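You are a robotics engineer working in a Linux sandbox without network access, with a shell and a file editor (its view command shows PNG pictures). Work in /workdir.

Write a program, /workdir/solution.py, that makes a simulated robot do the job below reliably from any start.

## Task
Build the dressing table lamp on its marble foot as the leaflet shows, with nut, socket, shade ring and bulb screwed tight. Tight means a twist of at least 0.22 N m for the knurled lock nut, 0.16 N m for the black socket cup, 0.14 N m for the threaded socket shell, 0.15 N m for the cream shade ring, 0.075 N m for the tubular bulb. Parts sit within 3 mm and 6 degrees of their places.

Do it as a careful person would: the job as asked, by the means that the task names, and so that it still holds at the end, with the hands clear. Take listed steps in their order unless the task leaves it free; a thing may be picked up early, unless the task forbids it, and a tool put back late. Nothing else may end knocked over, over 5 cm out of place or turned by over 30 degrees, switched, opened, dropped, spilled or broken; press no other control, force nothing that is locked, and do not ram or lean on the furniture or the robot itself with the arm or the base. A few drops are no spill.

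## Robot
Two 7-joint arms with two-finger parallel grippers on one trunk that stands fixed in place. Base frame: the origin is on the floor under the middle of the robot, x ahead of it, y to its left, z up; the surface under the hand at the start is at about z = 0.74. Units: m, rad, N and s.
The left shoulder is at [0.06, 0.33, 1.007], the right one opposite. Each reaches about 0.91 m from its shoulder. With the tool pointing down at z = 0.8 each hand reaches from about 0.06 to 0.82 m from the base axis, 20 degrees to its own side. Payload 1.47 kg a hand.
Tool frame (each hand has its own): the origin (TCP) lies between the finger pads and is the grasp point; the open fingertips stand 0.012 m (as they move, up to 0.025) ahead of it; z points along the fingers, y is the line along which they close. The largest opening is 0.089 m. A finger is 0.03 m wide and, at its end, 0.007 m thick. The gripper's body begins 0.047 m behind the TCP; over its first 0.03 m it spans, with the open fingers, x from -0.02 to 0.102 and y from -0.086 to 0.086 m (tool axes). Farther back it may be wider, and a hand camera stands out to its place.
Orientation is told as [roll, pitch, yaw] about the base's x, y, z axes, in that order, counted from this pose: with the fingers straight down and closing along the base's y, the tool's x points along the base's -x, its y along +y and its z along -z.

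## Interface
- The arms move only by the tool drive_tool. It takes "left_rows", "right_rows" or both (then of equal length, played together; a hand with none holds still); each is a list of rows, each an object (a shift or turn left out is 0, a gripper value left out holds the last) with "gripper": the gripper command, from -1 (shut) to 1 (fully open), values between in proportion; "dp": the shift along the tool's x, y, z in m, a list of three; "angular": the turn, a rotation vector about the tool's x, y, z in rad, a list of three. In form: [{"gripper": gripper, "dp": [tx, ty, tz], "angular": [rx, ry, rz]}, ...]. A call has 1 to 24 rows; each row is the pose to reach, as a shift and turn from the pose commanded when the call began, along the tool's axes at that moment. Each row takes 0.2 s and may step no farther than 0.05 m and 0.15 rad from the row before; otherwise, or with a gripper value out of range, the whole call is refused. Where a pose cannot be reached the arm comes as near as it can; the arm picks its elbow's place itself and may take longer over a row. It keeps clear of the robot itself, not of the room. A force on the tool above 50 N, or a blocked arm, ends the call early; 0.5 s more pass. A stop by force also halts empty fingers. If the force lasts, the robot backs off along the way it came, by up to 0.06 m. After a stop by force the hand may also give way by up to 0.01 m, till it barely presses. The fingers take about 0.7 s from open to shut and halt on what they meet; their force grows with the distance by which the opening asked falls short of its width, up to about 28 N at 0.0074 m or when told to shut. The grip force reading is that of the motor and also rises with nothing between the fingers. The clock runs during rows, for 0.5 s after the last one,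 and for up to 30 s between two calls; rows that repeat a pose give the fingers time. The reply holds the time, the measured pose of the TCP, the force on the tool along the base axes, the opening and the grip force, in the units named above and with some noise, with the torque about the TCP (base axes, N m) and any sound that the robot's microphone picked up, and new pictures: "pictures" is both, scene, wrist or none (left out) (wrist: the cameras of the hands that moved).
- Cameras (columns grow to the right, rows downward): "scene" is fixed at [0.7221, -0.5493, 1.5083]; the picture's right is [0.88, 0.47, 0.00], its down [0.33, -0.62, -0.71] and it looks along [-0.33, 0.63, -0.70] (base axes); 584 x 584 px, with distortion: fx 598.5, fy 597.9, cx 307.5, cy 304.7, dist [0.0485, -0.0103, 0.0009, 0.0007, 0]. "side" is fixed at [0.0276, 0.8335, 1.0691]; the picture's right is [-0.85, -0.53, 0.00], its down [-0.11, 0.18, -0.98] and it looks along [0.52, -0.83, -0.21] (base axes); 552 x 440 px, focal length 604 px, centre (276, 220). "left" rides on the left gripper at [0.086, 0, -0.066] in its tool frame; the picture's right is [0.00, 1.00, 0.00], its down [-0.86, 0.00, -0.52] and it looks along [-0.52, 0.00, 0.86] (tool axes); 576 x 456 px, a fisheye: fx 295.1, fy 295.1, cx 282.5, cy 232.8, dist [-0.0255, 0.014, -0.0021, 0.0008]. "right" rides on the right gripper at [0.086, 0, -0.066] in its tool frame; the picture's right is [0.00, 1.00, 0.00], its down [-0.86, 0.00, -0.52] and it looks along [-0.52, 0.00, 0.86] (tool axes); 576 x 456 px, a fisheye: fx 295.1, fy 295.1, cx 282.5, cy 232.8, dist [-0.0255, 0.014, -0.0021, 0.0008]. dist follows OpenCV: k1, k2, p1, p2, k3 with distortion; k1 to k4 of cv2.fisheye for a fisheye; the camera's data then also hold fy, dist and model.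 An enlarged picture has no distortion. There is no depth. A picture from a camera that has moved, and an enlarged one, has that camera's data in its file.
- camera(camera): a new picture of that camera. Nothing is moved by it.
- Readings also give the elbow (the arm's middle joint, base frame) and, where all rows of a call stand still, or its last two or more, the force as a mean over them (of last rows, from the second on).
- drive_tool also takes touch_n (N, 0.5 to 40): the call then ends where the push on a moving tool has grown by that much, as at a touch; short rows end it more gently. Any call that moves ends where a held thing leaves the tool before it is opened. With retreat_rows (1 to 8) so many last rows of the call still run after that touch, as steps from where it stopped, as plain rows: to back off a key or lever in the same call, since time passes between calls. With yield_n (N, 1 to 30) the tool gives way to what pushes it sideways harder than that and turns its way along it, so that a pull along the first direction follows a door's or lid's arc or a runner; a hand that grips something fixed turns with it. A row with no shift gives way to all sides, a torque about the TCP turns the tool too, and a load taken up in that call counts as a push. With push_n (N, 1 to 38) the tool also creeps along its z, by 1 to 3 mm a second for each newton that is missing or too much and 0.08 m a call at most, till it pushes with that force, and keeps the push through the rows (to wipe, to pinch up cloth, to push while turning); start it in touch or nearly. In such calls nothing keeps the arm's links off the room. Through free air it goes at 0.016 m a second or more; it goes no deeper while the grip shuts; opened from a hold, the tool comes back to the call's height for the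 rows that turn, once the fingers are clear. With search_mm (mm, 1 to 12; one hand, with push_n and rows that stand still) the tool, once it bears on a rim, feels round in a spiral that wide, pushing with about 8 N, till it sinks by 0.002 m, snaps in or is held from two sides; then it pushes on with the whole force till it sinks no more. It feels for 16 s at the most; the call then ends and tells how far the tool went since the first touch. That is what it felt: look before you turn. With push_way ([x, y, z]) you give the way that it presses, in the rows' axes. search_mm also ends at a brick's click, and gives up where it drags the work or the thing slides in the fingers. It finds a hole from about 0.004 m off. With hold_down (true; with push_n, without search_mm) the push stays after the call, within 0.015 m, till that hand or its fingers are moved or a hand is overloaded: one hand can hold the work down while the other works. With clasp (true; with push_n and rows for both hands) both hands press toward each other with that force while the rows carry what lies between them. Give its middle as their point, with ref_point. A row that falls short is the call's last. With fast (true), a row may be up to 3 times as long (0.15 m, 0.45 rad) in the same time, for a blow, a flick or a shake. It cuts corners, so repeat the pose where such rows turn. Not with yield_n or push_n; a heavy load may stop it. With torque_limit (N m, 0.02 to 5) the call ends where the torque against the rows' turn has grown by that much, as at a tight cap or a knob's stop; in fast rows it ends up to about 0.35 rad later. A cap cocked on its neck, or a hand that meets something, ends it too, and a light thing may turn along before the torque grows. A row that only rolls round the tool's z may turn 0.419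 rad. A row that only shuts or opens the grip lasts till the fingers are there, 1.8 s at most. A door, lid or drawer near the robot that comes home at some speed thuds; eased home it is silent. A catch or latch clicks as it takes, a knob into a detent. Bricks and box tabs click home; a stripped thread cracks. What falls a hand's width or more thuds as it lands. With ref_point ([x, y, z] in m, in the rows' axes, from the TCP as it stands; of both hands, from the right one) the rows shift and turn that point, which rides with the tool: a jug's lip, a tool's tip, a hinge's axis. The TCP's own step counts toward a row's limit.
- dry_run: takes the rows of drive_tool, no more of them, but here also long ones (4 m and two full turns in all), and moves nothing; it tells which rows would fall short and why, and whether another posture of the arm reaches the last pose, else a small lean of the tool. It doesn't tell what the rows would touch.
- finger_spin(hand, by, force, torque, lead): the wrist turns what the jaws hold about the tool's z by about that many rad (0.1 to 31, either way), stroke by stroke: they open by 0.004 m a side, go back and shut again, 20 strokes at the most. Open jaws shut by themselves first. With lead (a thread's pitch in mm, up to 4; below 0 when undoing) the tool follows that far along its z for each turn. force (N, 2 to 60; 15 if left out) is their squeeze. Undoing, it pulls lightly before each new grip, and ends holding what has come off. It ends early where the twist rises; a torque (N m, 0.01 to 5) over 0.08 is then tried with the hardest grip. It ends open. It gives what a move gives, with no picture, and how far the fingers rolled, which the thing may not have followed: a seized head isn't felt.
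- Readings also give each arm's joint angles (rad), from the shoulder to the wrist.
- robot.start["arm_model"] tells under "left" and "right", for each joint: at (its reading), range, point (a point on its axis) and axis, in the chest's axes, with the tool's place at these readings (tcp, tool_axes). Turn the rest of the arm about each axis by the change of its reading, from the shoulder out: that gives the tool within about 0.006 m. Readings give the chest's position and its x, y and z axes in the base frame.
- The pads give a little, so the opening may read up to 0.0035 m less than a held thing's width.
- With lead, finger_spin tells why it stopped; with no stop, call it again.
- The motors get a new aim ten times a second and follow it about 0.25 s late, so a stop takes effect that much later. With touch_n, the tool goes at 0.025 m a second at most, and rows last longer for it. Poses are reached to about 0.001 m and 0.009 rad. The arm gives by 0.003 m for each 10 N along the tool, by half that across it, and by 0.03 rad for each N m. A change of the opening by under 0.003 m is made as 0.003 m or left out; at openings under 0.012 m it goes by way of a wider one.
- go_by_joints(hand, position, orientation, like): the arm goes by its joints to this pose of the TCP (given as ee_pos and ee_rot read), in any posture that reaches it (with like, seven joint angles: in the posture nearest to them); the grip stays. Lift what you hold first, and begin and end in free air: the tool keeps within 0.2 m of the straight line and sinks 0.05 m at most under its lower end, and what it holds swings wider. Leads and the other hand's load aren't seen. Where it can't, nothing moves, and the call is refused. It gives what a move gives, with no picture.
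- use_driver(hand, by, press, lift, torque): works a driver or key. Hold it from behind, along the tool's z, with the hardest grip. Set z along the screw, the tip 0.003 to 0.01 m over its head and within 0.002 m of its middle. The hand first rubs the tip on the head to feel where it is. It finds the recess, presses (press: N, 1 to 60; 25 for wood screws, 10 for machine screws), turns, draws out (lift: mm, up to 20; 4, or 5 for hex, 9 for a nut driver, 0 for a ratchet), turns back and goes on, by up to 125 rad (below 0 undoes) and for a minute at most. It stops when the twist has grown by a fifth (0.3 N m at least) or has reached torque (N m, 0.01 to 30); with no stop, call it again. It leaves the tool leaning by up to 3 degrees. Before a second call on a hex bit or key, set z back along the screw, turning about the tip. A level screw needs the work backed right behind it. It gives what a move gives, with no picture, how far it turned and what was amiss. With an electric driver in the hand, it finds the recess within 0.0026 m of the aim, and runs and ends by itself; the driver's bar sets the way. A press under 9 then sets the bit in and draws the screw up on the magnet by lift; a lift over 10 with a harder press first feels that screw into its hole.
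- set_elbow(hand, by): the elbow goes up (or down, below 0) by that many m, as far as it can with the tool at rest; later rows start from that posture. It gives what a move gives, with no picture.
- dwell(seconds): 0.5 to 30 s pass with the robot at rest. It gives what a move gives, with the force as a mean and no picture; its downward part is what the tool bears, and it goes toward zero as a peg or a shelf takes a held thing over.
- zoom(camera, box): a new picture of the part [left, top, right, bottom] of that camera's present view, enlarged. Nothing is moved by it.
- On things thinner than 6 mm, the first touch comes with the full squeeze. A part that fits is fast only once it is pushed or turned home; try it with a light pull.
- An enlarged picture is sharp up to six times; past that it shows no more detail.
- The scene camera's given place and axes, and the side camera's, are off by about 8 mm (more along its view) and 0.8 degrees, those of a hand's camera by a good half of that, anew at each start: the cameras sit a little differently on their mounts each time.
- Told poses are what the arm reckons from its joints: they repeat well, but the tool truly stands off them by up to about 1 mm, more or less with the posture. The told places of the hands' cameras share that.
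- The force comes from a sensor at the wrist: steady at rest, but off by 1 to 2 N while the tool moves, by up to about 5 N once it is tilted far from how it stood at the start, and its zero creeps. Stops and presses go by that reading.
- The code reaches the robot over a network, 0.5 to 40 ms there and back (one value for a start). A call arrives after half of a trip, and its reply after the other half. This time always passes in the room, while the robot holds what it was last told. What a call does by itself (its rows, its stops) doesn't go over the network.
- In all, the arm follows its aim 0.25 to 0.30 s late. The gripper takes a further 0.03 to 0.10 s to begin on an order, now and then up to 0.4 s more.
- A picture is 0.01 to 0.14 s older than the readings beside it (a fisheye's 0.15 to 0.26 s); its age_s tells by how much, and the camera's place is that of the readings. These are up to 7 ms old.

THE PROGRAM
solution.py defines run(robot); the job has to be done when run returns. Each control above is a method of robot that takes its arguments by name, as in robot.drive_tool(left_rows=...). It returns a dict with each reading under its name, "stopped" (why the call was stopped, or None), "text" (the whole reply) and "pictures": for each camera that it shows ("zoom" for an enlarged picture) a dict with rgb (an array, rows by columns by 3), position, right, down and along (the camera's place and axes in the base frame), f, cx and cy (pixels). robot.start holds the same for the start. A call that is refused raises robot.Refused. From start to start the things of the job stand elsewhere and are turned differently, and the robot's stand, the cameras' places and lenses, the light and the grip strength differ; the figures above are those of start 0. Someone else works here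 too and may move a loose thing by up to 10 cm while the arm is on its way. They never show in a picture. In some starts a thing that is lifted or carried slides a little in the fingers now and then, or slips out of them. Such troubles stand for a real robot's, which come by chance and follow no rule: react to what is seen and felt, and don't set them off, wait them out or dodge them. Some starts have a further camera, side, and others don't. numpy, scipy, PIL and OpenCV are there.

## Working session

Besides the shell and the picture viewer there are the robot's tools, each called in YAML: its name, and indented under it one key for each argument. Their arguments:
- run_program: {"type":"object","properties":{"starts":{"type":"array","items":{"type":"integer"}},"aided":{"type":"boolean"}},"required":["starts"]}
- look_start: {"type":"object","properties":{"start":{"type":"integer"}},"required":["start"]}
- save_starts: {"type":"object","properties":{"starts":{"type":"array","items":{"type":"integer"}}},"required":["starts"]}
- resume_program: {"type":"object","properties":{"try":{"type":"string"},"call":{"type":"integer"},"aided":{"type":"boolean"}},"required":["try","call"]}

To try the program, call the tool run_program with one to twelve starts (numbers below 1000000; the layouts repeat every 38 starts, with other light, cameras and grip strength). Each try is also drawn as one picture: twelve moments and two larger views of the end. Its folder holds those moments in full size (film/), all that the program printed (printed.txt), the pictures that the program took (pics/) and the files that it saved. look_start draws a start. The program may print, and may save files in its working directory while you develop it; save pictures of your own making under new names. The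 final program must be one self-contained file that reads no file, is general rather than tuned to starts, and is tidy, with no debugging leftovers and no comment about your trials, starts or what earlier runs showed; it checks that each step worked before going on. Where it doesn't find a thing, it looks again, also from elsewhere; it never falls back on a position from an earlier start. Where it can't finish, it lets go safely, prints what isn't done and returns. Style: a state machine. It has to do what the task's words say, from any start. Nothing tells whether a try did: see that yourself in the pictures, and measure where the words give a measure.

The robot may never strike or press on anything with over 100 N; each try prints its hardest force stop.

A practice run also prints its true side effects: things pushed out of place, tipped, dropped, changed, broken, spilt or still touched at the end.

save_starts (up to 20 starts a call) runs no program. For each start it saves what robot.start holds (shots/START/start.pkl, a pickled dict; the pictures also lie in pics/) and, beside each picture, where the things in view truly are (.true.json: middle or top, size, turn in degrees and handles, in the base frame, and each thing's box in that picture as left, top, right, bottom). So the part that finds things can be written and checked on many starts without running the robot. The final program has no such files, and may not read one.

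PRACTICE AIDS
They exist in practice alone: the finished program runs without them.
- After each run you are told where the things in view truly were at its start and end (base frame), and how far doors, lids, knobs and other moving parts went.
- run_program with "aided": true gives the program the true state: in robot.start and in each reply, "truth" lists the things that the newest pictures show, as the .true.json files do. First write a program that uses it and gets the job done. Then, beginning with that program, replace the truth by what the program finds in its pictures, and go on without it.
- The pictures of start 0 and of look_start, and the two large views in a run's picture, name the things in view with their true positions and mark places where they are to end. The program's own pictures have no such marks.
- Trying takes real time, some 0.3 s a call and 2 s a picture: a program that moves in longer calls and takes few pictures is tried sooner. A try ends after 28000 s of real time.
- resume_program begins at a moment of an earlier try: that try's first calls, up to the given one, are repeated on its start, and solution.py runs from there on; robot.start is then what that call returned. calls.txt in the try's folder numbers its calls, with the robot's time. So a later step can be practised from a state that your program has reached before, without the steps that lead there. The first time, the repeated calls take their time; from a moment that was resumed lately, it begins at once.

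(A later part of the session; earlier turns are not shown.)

run_program:
  starts: [20,2,7,10,14,24,26,33]
  aided: true

```text
start 20: the program ran to its end; ended at 1495 s after 736 calls; force stops 0; side effects: none; picture: runs/020_start20/film.png
truly, at the start (base frame, m): brass plinth middle [0.286, 0.212, 0.753], turned -55.0 degrees; teal ceramic ball middle [0.283, 0.31, 0.764], turned 61.0 degrees; brass spacer middle [0.378, 0.299, 0.754], turned -1.0 degrees; walnut drum middle [0.568, 0.099, 0.758], turned -94.0 degrees; brass spacer middle [0.461, 0.329, 0.754], turned -55.0 degrees; pink ceramic bead middle [0.398, 0.187, 0.76], turned 1.0 degrees; porcelain core middle [0.31, -0.058, 0.769], turned 41.0 degrees; brass gallery dish middle [0.403, -0.166, 0.754], turned 158.0 degrees; amber glass chimney middle [0.645, -0.08, 0.763], turned 71.0 degrees; brass crown middle [0.6, 0.277, 0.761], turned 71.0 degrees; knurled lock nut middle [0.606, 0.155, 0.749], turned 82.0 degrees; black socket cup middle [0.466, -0.048, 0.761], turned -174.0 degrees; threaded socket shell middle [0.54, -0.149, 0.767], turned 9.0 degrees; cream shade ring middle [0.319, -0.306, 0.749], turned -86.0 degrees; tubular bulb middle [0.556, -0.208, 0.783], turned 5.0 degrees; marble lamp foot middle [0.443, 0.065, 0.825], turned -90.0 degrees
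truly, at the end (base frame, m): brass plinth middle [0.443, 0.065, 0.781], turned -61.0 degrees; teal ceramic ball middle [0.443, 0.064, 0.805], turned -130.0 degrees; brass spacer middle [0.444, 0.065, 0.856], turned -3.0 degrees; walnut drum middle [0.443, 0.064, 0.842], turned -96.0 degrees; brass spacer middle [0.443, 0.064, 0.828], turned -51.0 degrees; pink ceramic bead middle [0.444, 0.064, 0.872], turned -2.0 degrees; porcelain core middle [0.443, 0.065, 0.925], turned 0.0 degrees; brass gallery dish middle [0.443, 0.064, 0.928], turned 154.0 degrees; amber glass chimney middle [0.444, 0.064, 0.968], turned -14.0 degrees; brass crown middle [0.604, 0.276, 0.76], turned 72.0 degrees; knurled lock nut middle [0.443, 0.065, 0.888], turned -104.0 degrees; black socket cup middle [0.443, 0.065, 0.906], turned -175.0 degrees; threaded socket shell middle [0.443, 0.065, 0.931], turned 8.0 degrees; cream shade ring middle [0.443, 0.065, 0.935], turned -98.0 degrees; tubular bulb middle [0.443, 0.065, 0.964], turned -1.0 degrees; yellow t-shirt middle [0.6, -0.478, 0.775], its own corners (two of the hem, then the upper outer ends) [[0.573, -0.436, 0.741], [0.61, -0.476, 0.741], [0.573, -0.591, 0.741], [0.564, -0.508, 0.741]], the middle of its top edge [0.579, -0.51, 0.798], 16% lying open
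Trouble: the glass chimney is not to be made out in the hand.
Trouble: the glass chimney is not to be made out in the hand.
Trouble: the glass chimney is not to be made out in the hand.
Trouble: the glass chimney is not to be made out in the hand.
Trouble: the glass chimney is not to be made out in the hand.
Trouble: the glass chimney is not to be made out in the hand.
Trouble: the glass chimney is not to be made out in the hand.
Trouble: the glass chimney is not to be made out in the hand.
Trouble: the glass chimney is not to be made out in the hand.
Trouble: the glass chimney is not to be made out in the hand.
Trouble: the glass chimney is not to be made out in the hand.
Trouble: the hand met something on its way down to the brass crown.
Trouble: the hand met something on its way down to the brass crown.
Trouble: the hand met something on its way down to the brass crown.
Trouble: the hand met something on its way down to the brass crown.
Trouble: the hand met something on its way down to the brass crown.
Trouble: the brass crown is hard to come by.
Trouble: the hand met something on its way down to the brass crown.
Trouble: the hand met something on its way down to the brass crown.
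Trouble: the hand met something on its way down to the brass crown.
Trouble: the hand met something on its way down to the brass crown.
Trouble: the hand met something on its way down to the brass crown.
Trouble: the brass crown is hard to come by.
Trouble: the hand met something on its way down to the brass crown.
Not done: brass crown

start 2: the program ran to its end; ended at 1447 s after 660 calls; force stops 0; side effects: none; picture: runs/020_start2/film.png
truly, at the start (base frame, m): brass plinth middle [0.558, 0.119, 0.755], turned 21.0 degrees; teal ceramic ball middle [0.641, 0.13, 0.767], turned 65.0 degrees; brass spacer middle [0.62, 0.196, 0.754], turned -119.0 degrees; walnut drum middle [0.522, 0.207, 0.758], turned 89.0 degrees; brass spacer middle [0.419, 0.116, 0.754], turned 17.0 degrees; pink ceramic bead middle [0.346, 0.106, 0.76], turned 84.0 degrees; porcelain core middle [0.323, -0.222, 0.76], turned 151.0 degrees; brass gallery dish middle [0.359, -0.312, 0.754], turned 134.0 degrees; amber glass chimney middle [0.545, -0.175, 0.791], turned -113.0 degrees; brass crown middle [0.656, -0.03, 0.759], turned -145.0 degrees; knurled lock nut middle [0.378, 0.015, 0.754], turned -90.0 degrees; black socket cup middle [0.284, -0.064, 0.752], turned -121.0 degrees; threaded socket shell middle [0.602, -0.372, 0.758], turned 175.0 degrees; cream shade ring middle [0.666, -0.202, 0.749], turned -116.0 degrees; tubular bulb middle [0.605, -0.314, 0.783], turned -118.0 degrees; marble lamp foot middle [0.493, -0.035, 0.825], turned -90.0 degrees
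truly, at the end (base frame, m): brass plinth middle [0.493, -0.036, 0.781], turned 54.0 degrees; teal ceramic ball middle [0.493, -0.035, 0.805], turned 63.0 degrees; brass spacer middle [0.492, -0.036, 0.828], turned -120.0 degrees; walnut drum middle [0.493, -0.036, 0.842], turned 89.0 degrees; brass spacer middle [0.492, -0.035, 0.856], turned 16.0 degrees; pink ceramic bead middle [0.492, -0.036, 0.872], turned 83.0 degrees; porcelain core middle [0.493, -0.035, 0.925], turned -180.0 degrees; brass gallery dish middle [0.493, -0.035, 0.928], turned 134.0 degrees; amber glass chimney middle [0.492, -0.034, 0.968], turned -113.0 degrees; brass crown middle [0.658, -0.029, 0.759], turned -141.0 degrees; knurled lock nut middle [0.493, -0.035, 0.888], turned -114.0 degrees; black socket cup middle [0.493, -0.035, 0.906], turned 5.0 degrees; threaded socket shell middle [0.493, -0.035, 0.931], turned 175.0 degrees; cream shade ring middle [0.493, -0.035, 0.935], turned -126.0 degrees; tubular bulb middle [0.493, -0.035, 0.964], turned -123.0 degrees
Trouble: the brass plinth is not where it was.
Trouble: the hand met something on its way down to the brass crown.
Trouble: the hand met something on its way down to the brass crown.
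Trouble: the hand met something on its way down to the brass crown.
Trouble: the hand met something on its way down to the brass crown.
Trouble: the hand met something on its way down to the brass crown.
Trouble: the brass crown is hard to come by.
Trouble: the hand met something on its way down to the brass crown.
Trouble: the hand met something on its way down to the brass crown.
Trouble: the hand met something on its way down to the brass crown.
Trouble: the hand met something on its way down to the brass crown.
Trouble: the hand met something on its way down to the brass crown.
Trouble: the brass crown is hard to come by.
Trouble: the hand met something on its way down to the brass crown.
Not done: brass crown

start 7: the program ran to its end; ended at 1429 s after 657 calls; force stops 0; side effects: none; picture: runs/020_start7/film.png
truly, at the start (base frame, m): brass plinth middle [0.298, 0.138, 0.755], turned -134.0 degrees; teal ceramic ball middle [0.61, 0.17, 0.763], turned -9.0 degrees; brass spacer middle [0.597, -0.072, 0.752], turned -122.0 degrees; walnut drum middle [0.531, 0.162, 0.758], turned 125.0 degrees; brass spacer middle [0.47, 0.158, 0.754], turned -7.0 degrees; pink ceramic bead middle [0.421, 0.095, 0.76], turned -13.0 degrees; porcelain core middle [0.315, -0.14, 0.769], turned -52.0 degrees; brass gallery dish middle [0.311, -0.396, 0.754], turned 36.0 degrees; amber glass chimney middle [0.586, -0.234, 0.791], turned -66.0 degrees; brass crown middle [0.611, 0.076, 0.758], turned -42.0 degrees; knurled lock nut middle [0.297, 0.037, 0.754], turned 48.0 degrees; black socket cup middle [0.509, -0.202, 0.761], turned 73.0 degrees; threaded socket shell middle [0.603, -0.414, 0.758], turned 102.0 degrees; cream shade ring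 middle [0.345, -0.238, 0.758], turned -17.0 degrees; tubular bulb middle [0.511, -0.265, 0.783], turned -113.0 degrees; marble lamp foot middle [0.443, -0.085, 0.825], turned -90.0 degrees
truly, at the end (base frame, m): brass plinth middle [0.442, -0.085, 0.781], turned -132.0 degrees; teal ceramic ball middle [0.442, -0.085, 0.805], turned 89.0 degrees; brass spacer middle [0.442, -0.084, 0.856], turned -74.0 degrees; walnut drum middle [0.442, -0.085, 0.842], turned 122.0 degrees; brass spacer middle [0.442, -0.085, 0.828], turned -10.0 degrees; pink ceramic bead middle [0.442, -0.085, 0.872], turned -16.0 degrees; porcelain core middle [0.442, -0.085, 0.925], turned -24.0 degrees; brass gallery dish middle [0.442, -0.085, 0.928], turned 10.0 degrees; amber glass chimney middle [0.441, -0.084, 0.968], turned -66.0 degrees; brass crown middle [0.613, 0.077, 0.758], turned -44.0 degrees; knurled lock nut middle [0.442, -0.085, 0.888], turned 24.0 degrees; black socket cup middle [0.442, -0.085, 0.906], turned 71.0 degrees; threaded socket shell middle [0.442, -0.085, 0.931], turned 102.0 degrees; cream shade ring middle [0.442, -0.085, 0.935], turned -41.0 degrees; tubular bulb middle [0.442, -0.085, 0.964], turned -110.0 degrees
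Trouble: the teal ball did not go down.
Trouble: the teal ball has slid in the fingers.
Trouble: the hand met something on its way down to the brass crown.
Trouble: the hand met something on its way down to the brass crown.
Trouble: the hand met something on its way down to the brass crown.
Trouble: the hand met something on its way down to the brass crown.
Trouble: the hand met something on its way down to the brass crown.
Trouble: the brass crown is hard to come by.
Trouble: the hand met something on its way down to the brass crown.
Trouble: the hand met something on its way down to the brass crown.
Trouble: the hand met something on its way down to the brass crown.
Trouble: the hand met something on its way down to the brass crown.
Trouble: the hand met something on its way down to the brass crown.
Trouble: the brass crown is hard to come by.
Trouble: the hand met something on its way down to the brass crown.
Not done: brass crown

start 10: the program ran to its end; ended at 2091 s after 1345 calls; force stops 0; side effects: none; picture: runs/020_start10/film.png
truly, at the start (base frame, m): brass plinth middle [0.374, 0.243, 0.755], turned -177.0 degrees; teal ceramic ball middle [0.523, 0.165, 0.767], turned -90.0 degrees; brass spacer middle [0.599, 0.175, 0.751], turned 59.0 degrees; walnut drum middle [0.513, 0.242, 0.758], turned -163.0 degrees; brass spacer middle [0.322, 0.182, 0.754], turned -36.0 degrees; pink ceramic bead middle [0.441, 0.134, 0.76], turned -76.0 degrees; porcelain core middle [0.554, -0.033, 0.769], turned 123.0 degrees; brass gallery dish middle [0.54, -0.288, 0.754], turned -153.0 degrees; amber glass chimney middle [0.313, -0.055, 0.791], turned -10.0 degrees; brass crown middle [0.558, 0.045, 0.763], turned -90.0 degrees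; knurled lock nut middle [0.308, 0.017, 0.754], turned 102.0 degrees; black socket cup middle [0.248, -0.172, 0.752], turned -2.0 degrees; threaded socket shell middle [0.308, -0.312, 0.758], turned 24.0 degrees; cream shade ring middle [0.481, -0.144, 0.758], turned 18.0 degrees; tubular bulb middle [0.365, -0.213, 0.783], turned -108.0 degrees; marble lamp foot middle [0.443, 0.015, 0.825], turned -90.0 degrees
truly, at the end (base frame, m): brass plinth middle [0.443, 0.015, 0.781], turned -178.0 degrees; teal ceramic ball middle [0.443, 0.016, 0.805], turned -91.0 degrees; brass spacer middle [0.444, 0.015, 0.856], turned 69.0 degrees; walnut drum middle [0.443, 0.015, 0.842], turned -165.0 degrees; brass spacer middle [0.444, 0.015, 0.828], turned 30.0 degrees; pink ceramic bead middle [0.444, 0.015, 0.872], turned -78.0 degrees; porcelain core middle [0.443, 0.015, 0.925], turned 110.0 degrees; brass gallery dish middle [0.444, 0.015, 0.928], turned -154.0 degrees; amber glass chimney middle [0.444, 0.016, 0.968], turned -11.0 degrees; brass crown middle [0.445, 0.016, 1.018], turned -90.0 degrees; knurled lock nut middle [0.443, 0.015, 0.888], turned 83.0 degrees; black socket cup middle [0.443, 0.015, 0.906], turned -65.0 degrees; threaded socket shell middle [0.443, 0.015, 0.931], turned 173.0 degrees; cream shade ring middle [0.443, 0.015, 0.935], turned 8.0 degrees; tubular bulb middle [0.443, 0.015, 0.964], turned -114.0 degrees; yellow t-shirt middle [0.6, -0.528, 0.775], its own corners (two of the hem, then the upper outer ends) [[0.574, -0.486, 0.741], [0.611, -0.525, 0.741], [0.573, -0.641, 0.741], [0.564, -0.558, 0.741]], the middle of its top edge [0.579, -0.56, 0.798], 16% lying open
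Trouble: the brass spacer is not where it was.
Trouble: the socket shell is not where it was.
Trouble: the socket shell is not where it was.
The lamp is built.

start 14: the program ran to its end; ended at 1905 s after 1230 calls; force stops 0; side effects: none; picture: runs/020_start14/film.png
truly, at the start (base frame, m): brass plinth middle [0.246, 0.061, 0.755], turned 1.0 degrees; teal ceramic ball middle [0.252, 0.13, 0.767], turned 168.0 degrees; brass spacer middle [0.443, 0.12, 0.754], turned -67.0 degrees; walnut drum middle [0.507, 0.129, 0.758], turned -9.0 degrees; brass spacer middle [0.503, 0.005, 0.754], turned 22.0 degrees; pink ceramic bead middle [0.351, 0.104, 0.76], turned -46.0 degrees; porcelain core middle [0.211, -0.095, 0.75], turned -84.0 degrees; brass gallery dish middle [0.571, -0.321, 0.745], turned -166.0 degrees; amber glass chimney middle [0.532, -0.143, 0.791], turned 89.0 degrees; brass crown middle [0.508, -0.055, 0.763], turned -90.0 degrees; knurled lock nut middle [0.413, 0.069, 0.754], turned -2.0 degrees; black socket cup middle [0.19, -0.148, 0.752], turned 113.0 degrees; threaded socket shell middle [0.263, -0.356, 0.767], turned 130.0 degrees; cream shade ring middle [0.41, -0.263, 0.758], turned 143.0 degrees; tubular bulb middle [0.271, -0.414, 0.774], turned -80.0 degrees; marble lamp foot middle [0.393, -0.085, 0.825], turned -90.0 degrees
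truly, at the end (base frame, m): brass plinth middle [0.392, -0.086, 0.781], turned 146.0 degrees; teal ceramic ball middle [0.392, -0.086, 0.805], turned 167.0 degrees; brass spacer middle [0.393, -0.086, 0.856], turned -69.0 degrees; walnut drum middle [0.393, -0.086, 0.842], turned -11.0 degrees; brass spacer middle [0.392, -0.086, 0.828], turned 65.0 degrees; pink ceramic bead middle [0.393, -0.086, 0.872], turned -48.0 degrees; porcelain core middle [0.393, -0.085, 0.925], turned -151.0 degrees; brass gallery dish middle [0.393, -0.085, 0.928], turned -168.0 degrees; amber glass chimney middle [0.394, -0.085, 0.968], turned 89.0 degrees; brass crown middle [0.394, -0.085, 1.018], turned -30.0 degrees; knurled lock nut middle [0.393, -0.085, 0.888], turned 84.0 degrees; black socket cup middle [0.393, -0.085, 0.906], turned 34.0 degrees; threaded socket shell middle [0.393, -0.085, 0.931], turned 130.0 degrees; cream shade ring middle [0.393, -0.085, 0.935], turned 130.0 degrees; tubular bulb middle [0.393, -0.085, 0.964], turned -83.0 degrees; yellow t-shirt middle [0.55, -0.628, 0.775], its own corners (two of the hem, then the upper outer ends) [[0.523, -0.586, 0.741], [0.56, -0.626, 0.741], [0.523, -0.741, 0.741], [0.514, -0.658, 0.741]], the middle of its top edge [0.529, -0.66, 0.798], 16% lying open
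Trouble: the brass plinth has slipped out of the fingers.
Trouble: the brass plinth is not where it was.
Trouble: there is no way to take the lock nut.
Trouble: there is no way to take the lock nut.
Trouble: the mat and the table are not in view.
Trouble: the lock nut is not where it was.
Trouble: the lock nut is hard to come by.
Trouble: there is no way to take the lock nut.
Trouble: there is no way to take the lock nut.
Trouble: the brass crown has slipped out of the fingers.
The lamp is built.

start 24: the program ran to its end; ended at 1262 s after 565 calls; force stops 0; side effects: none; picture: runs/020_start24/film.png
truly, at the start (base frame, m): brass plinth middle [0.421, 0.073, 0.755], turned 17.0 degrees; teal ceramic ball middle [0.625, -0.027, 0.767], turned 74.0 degrees; brass spacer middle [0.475, 0.108, 0.754], turned -77.0 degrees; walnut drum middle [0.593, 0.117, 0.758], turned -36.0 degrees; brass spacer middle [0.593, 0.048, 0.754], turned 150.0 degrees; pink ceramic bead middle [0.528, 0.074, 0.76], turned -90.0 degrees; porcelain core middle [0.3, -0.224, 0.751], turned 80.0 degrees; brass gallery dish middle [0.432, -0.372, 0.754], turned -3.0 degrees; amber glass chimney middle [0.716, -0.135, 0.764], turned 78.0 degrees; brass crown middle [0.608, -0.105, 0.763], turned -90.0 degrees; knurled lock nut middle [0.352, -0.074, 0.754], turned 104.0 degrees; black socket cup middle [0.533, -0.265, 0.761], turned -64.0 degrees; threaded socket shell middle [0.585, -0.348, 0.767], turned 61.0 degrees; cream shade ring middle [0.655, -0.296, 0.755], turned 100.0 degrees; tubular bulb middle [0.631, -0.414, 0.783], turned 124.0 degrees; marble lamp foot middle [0.493, -0.135, 0.825], turned -90.0 degrees
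truly, at the end (base frame, m): brass plinth middle [0.493, -0.136, 0.781], turned 90.0 degrees; teal ceramic ball middle [0.493, -0.136, 0.805], turned 73.0 degrees; brass spacer middle [0.493, -0.136, 0.856], turned -84.0 degrees; walnut drum middle [0.494, -0.135, 0.842], turned -37.0 degrees; brass spacer middle [0.494, -0.135, 0.828], turned 163.0 degrees; pink ceramic bead middle [0.494, -0.135, 0.872], turned -91.0 degrees; porcelain core middle [0.493, -0.135, 0.925], turned -160.0 degrees; brass gallery dish middle [0.494, -0.135, 0.928], turned -4.0 degrees; amber glass chimney middle [0.494, -0.135, 0.968], turned -17.0 degrees; brass crown middle [0.495, -0.135, 1.018], turned -90.0 degrees; knurled lock nut middle [0.493, -0.135, 0.888], turned 83.0 degrees; black socket cup middle [0.493, -0.135, 0.906], turned -65.0 degrees; threaded socket shell middle [0.493, -0.135, 0.931], turned 70.0 degrees; cream shade ring middle [0.493, -0.135, 0.935], turned 85.0 degrees; tubular bulb middle [0.493, -0.135, 0.964], turned 125.0 degrees
The lamp is built.

start 26: the program ran to its end; ended at 1314 s after 619 calls; force stops 0; side effects: none; picture: runs/020_start26/film.png
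truly, at the start (base frame, m): brass plinth middle [0.403, 0.138, 0.755], turned -49.0 degrees; teal ceramic ball middle [0.261, 0.101, 0.767], turned -75.0 degrees; brass spacer middle [0.245, 0.272, 0.754], turned 75.0 degrees; walnut drum middle [0.548, 0.255, 0.757], turned -103.0 degrees; brass spacer middle [0.488, 0.183, 0.754], turned 113.0 degrees; pink ceramic bead middle [0.594, 0.146, 0.751], turned -12.0 degrees; porcelain core middle [0.224, -0.01, 0.76], turned 43.0 degrees; brass gallery dish middle [0.286, -0.246, 0.754], turned 152.0 degrees; amber glass chimney middle [0.512, -0.055, 0.791], turned -135.0 degrees; brass crown middle [0.335, 0.232, 0.763], turned -106.0 degrees; knurled lock nut middle [0.328, 0.121, 0.754], turned -94.0 degrees; black socket cup middle [0.229, -0.141, 0.752], turned -123.0 degrees; threaded socket shell middle [0.48, -0.191, 0.767], turned -172.0 degrees; cream shade ring middle [0.552, -0.146, 0.756], turned 49.0 degrees; tubular bulb middle [0.563, -0.209, 0.774], turned 98.0 degrees; marble lamp foot middle [0.393, 0.015, 0.825], turned -90.0 degrees
truly, at the end (base frame, m): brass plinth middle [0.393, 0.015, 0.781], turned -51.0 degrees; teal ceramic ball middle [0.393, 0.015, 0.805], turned 73.0 degrees; brass spacer middle [0.393, 0.015, 0.856], turned 72.0 degrees; walnut drum middle [0.394, 0.014, 0.842], turned -113.0 degrees; brass spacer middle [0.393, 0.015, 0.828], turned 113.0 degrees; pink ceramic bead middle [0.393, 0.014, 0.872], turned -16.0 degrees; porcelain core middle [0.393, 0.015, 0.925], turned 51.0 degrees; brass gallery dish middle [0.393, 0.014, 0.928], turned 145.0 degrees; amber glass chimney middle [0.393, 0.014, 0.968], turned -135.0 degrees; brass crown middle [0.394, 0.015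, 1.018], turned -100.0 degrees; knurled lock nut middle [0.393, 0.015, 0.888], turned -121.0 degrees; black socket cup middle [0.393, 0.015, 0.906], turned -124.0 degrees; threaded socket shell middle [0.393, 0.015, 0.931], turned -178.0 degrees; cream shade ring middle [0.393, 0.015, 0.935], turned 128.0 degrees; tubular bulb middle [0.393, 0.015, 0.964], turned 93.0 degrees; yellow t-shirt middle [0.55, -0.528, 0.775], its own corners (two of the hem, then the upper outer ends) [[0.524, -0.486, 0.741], [0.561, -0.525, 0.741], [0.523, -0.641, 0.741], [0.514, -0.558, 0.741]], the middle of its top edge [0.529, -0.56, 0.798], 16% lying open
Trouble: stopped in row 6 (left hand): the held thing left the tool; the commanded pose is now the measured one.
Trouble: the teal ball has slipped out of the fingers.
The lamp is built.

start 33: the program ran to its end; ended at 1582 s after 851 calls; force stops 0; side effects: none; picture: runs/020_start33/film.png
truly, at the start (base frame, m): brass plinth middle [0.398, 0.275, 0.755], turned 7.0 degrees; teal ceramic ball middle [0.615, 0.188, 0.767], turned 101.0 degrees; brass spacer middle [0.457, 0.303, 0.754], turned -173.0 degrees; walnut drum middle [0.585, 0.266, 0.758], turned 53.0 degrees; brass spacer middle [0.7, 0.136, 0.75], turned 132.0 degrees; pink ceramic bead middle [0.408, 0.188, 0.76], turned -82.0 degrees; porcelain core middle [0.374, 0.065, 0.76], turned 131.0 degrees; brass gallery dish middle [0.43, -0.228, 0.754], turned 175.0 degrees; amber glass chimney middle [0.746, -0.06, 0.764], turned -96.0 degrees; brass crown middle [0.704, 0.251, 0.76], turned 147.0 degrees; knurled lock nut middle [0.484, 0.21, 0.754], turned -33.0 degrees; black socket cup middle [0.604, -0.047, 0.761], turned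 28.0 degrees; threaded socket shell middle [0.656, -0.132, 0.767], turned 2.0 degrees; cream shade ring middle [0.446, -0.092, 0.758], turned 26.0 degrees; tubular bulb middle [0.599, -0.115, 0.783], turned -148.0 degrees; marble lamp foot middle [0.543, 0.065, 0.825], turned -90.0 degrees
truly, at the end (base frame, m): brass plinth middle [0.542, 0.064, 0.781], turned 34.0 degrees; teal ceramic ball middle [0.543, 0.065, 0.805], turned 98.0 degrees; brass spacer middle [0.542, 0.065, 0.828], turned -178.0 degrees; walnut drum middle [0.543, 0.065, 0.842], turned 37.0 degrees; brass spacer middle [0.543, 0.065, 0.856], turned 127.0 degrees; pink ceramic bead middle [0.543, 0.065, 0.872], turned 158.0 degrees; porcelain core middle [0.543, 0.065, 0.925], turned 113.0 degrees; brass gallery dish middle [0.543, 0.065, 0.928], turned 172.0 degrees; amber glass chimney middle [0.544, 0.065, 0.968], turned -138.0 degrees; brass crown middle [0.709, 0.253, 0.759], turned 150.0 degrees; knurled lock nut middle [0.543, 0.065, 0.888], turned 5.0 degrees; black socket cup middle [0.543, 0.065, 0.906], turned 28.0 degrees; threaded socket shell middle [0.543, 0.065, 0.931], turned 12.0 degrees; cream shade ring middle [0.543, 0.065, 0.935], turned 12.0 degrees; tubular bulb middle [0.543, 0.065, 0.964], turned -154.0 degrees
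Trouble: there is no way to take the lock nut.
Trouble: there is no way to take the lock nut.
Trouble: the lock nut is not where it was.
Trouble: there is no way to take the lock nut.
Trouble: the lock nut is hard to come by.
Trouble: there is no way to take the lock nut.
Trouble: the socket shell is not where it was.
Trouble: the hand met something on its way down to the brass crown.
Trouble: the hand met something on its way down to the brass crown.
Trouble: the hand met something on its way down to the brass crown.
Trouble: the hand met something on its way down to the brass crown.
Trouble: the hand met something on its way down to the brass crown.
Trouble: the brass crown is hard to come by.
Trouble: the hand met something on its way down to the brass crown.
Trouble: the hand met something on its way down to the brass crown.
Trouble: the hand met something on its way down to the brass crown.
Trouble: the hand met something on its way down to the brass crown.
Trouble: the hand met something on its way down to the brass crown.
Trouble: the brass crown is hard to come by.
Trouble: the hand met something on its way down to the brass crown.
Not done: brass crown
```

```bash
cd /workdir; ls runs | tail -20; wc -l src/*.py
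```

```text
015_start9
016_start9
017_start0
017_start1
017_start18
017_start20
017_start22
017_start3
017_start5
017_start6
018_start18
019_start9
020_start10
020_start14
020_start2
020_start20
020_start24
020_start26
020_start33
020_start7
  152 src/a_base.py
  367 src/b_parts.py
   95 src/c_sight.py
  154 src/c_tell.py
  303 src/d_arm.py
  182 src/e_bench.py
  272 src/f_plans.py
   78 src/g_look.py
  413 src/h_job.py
 2016 total
```

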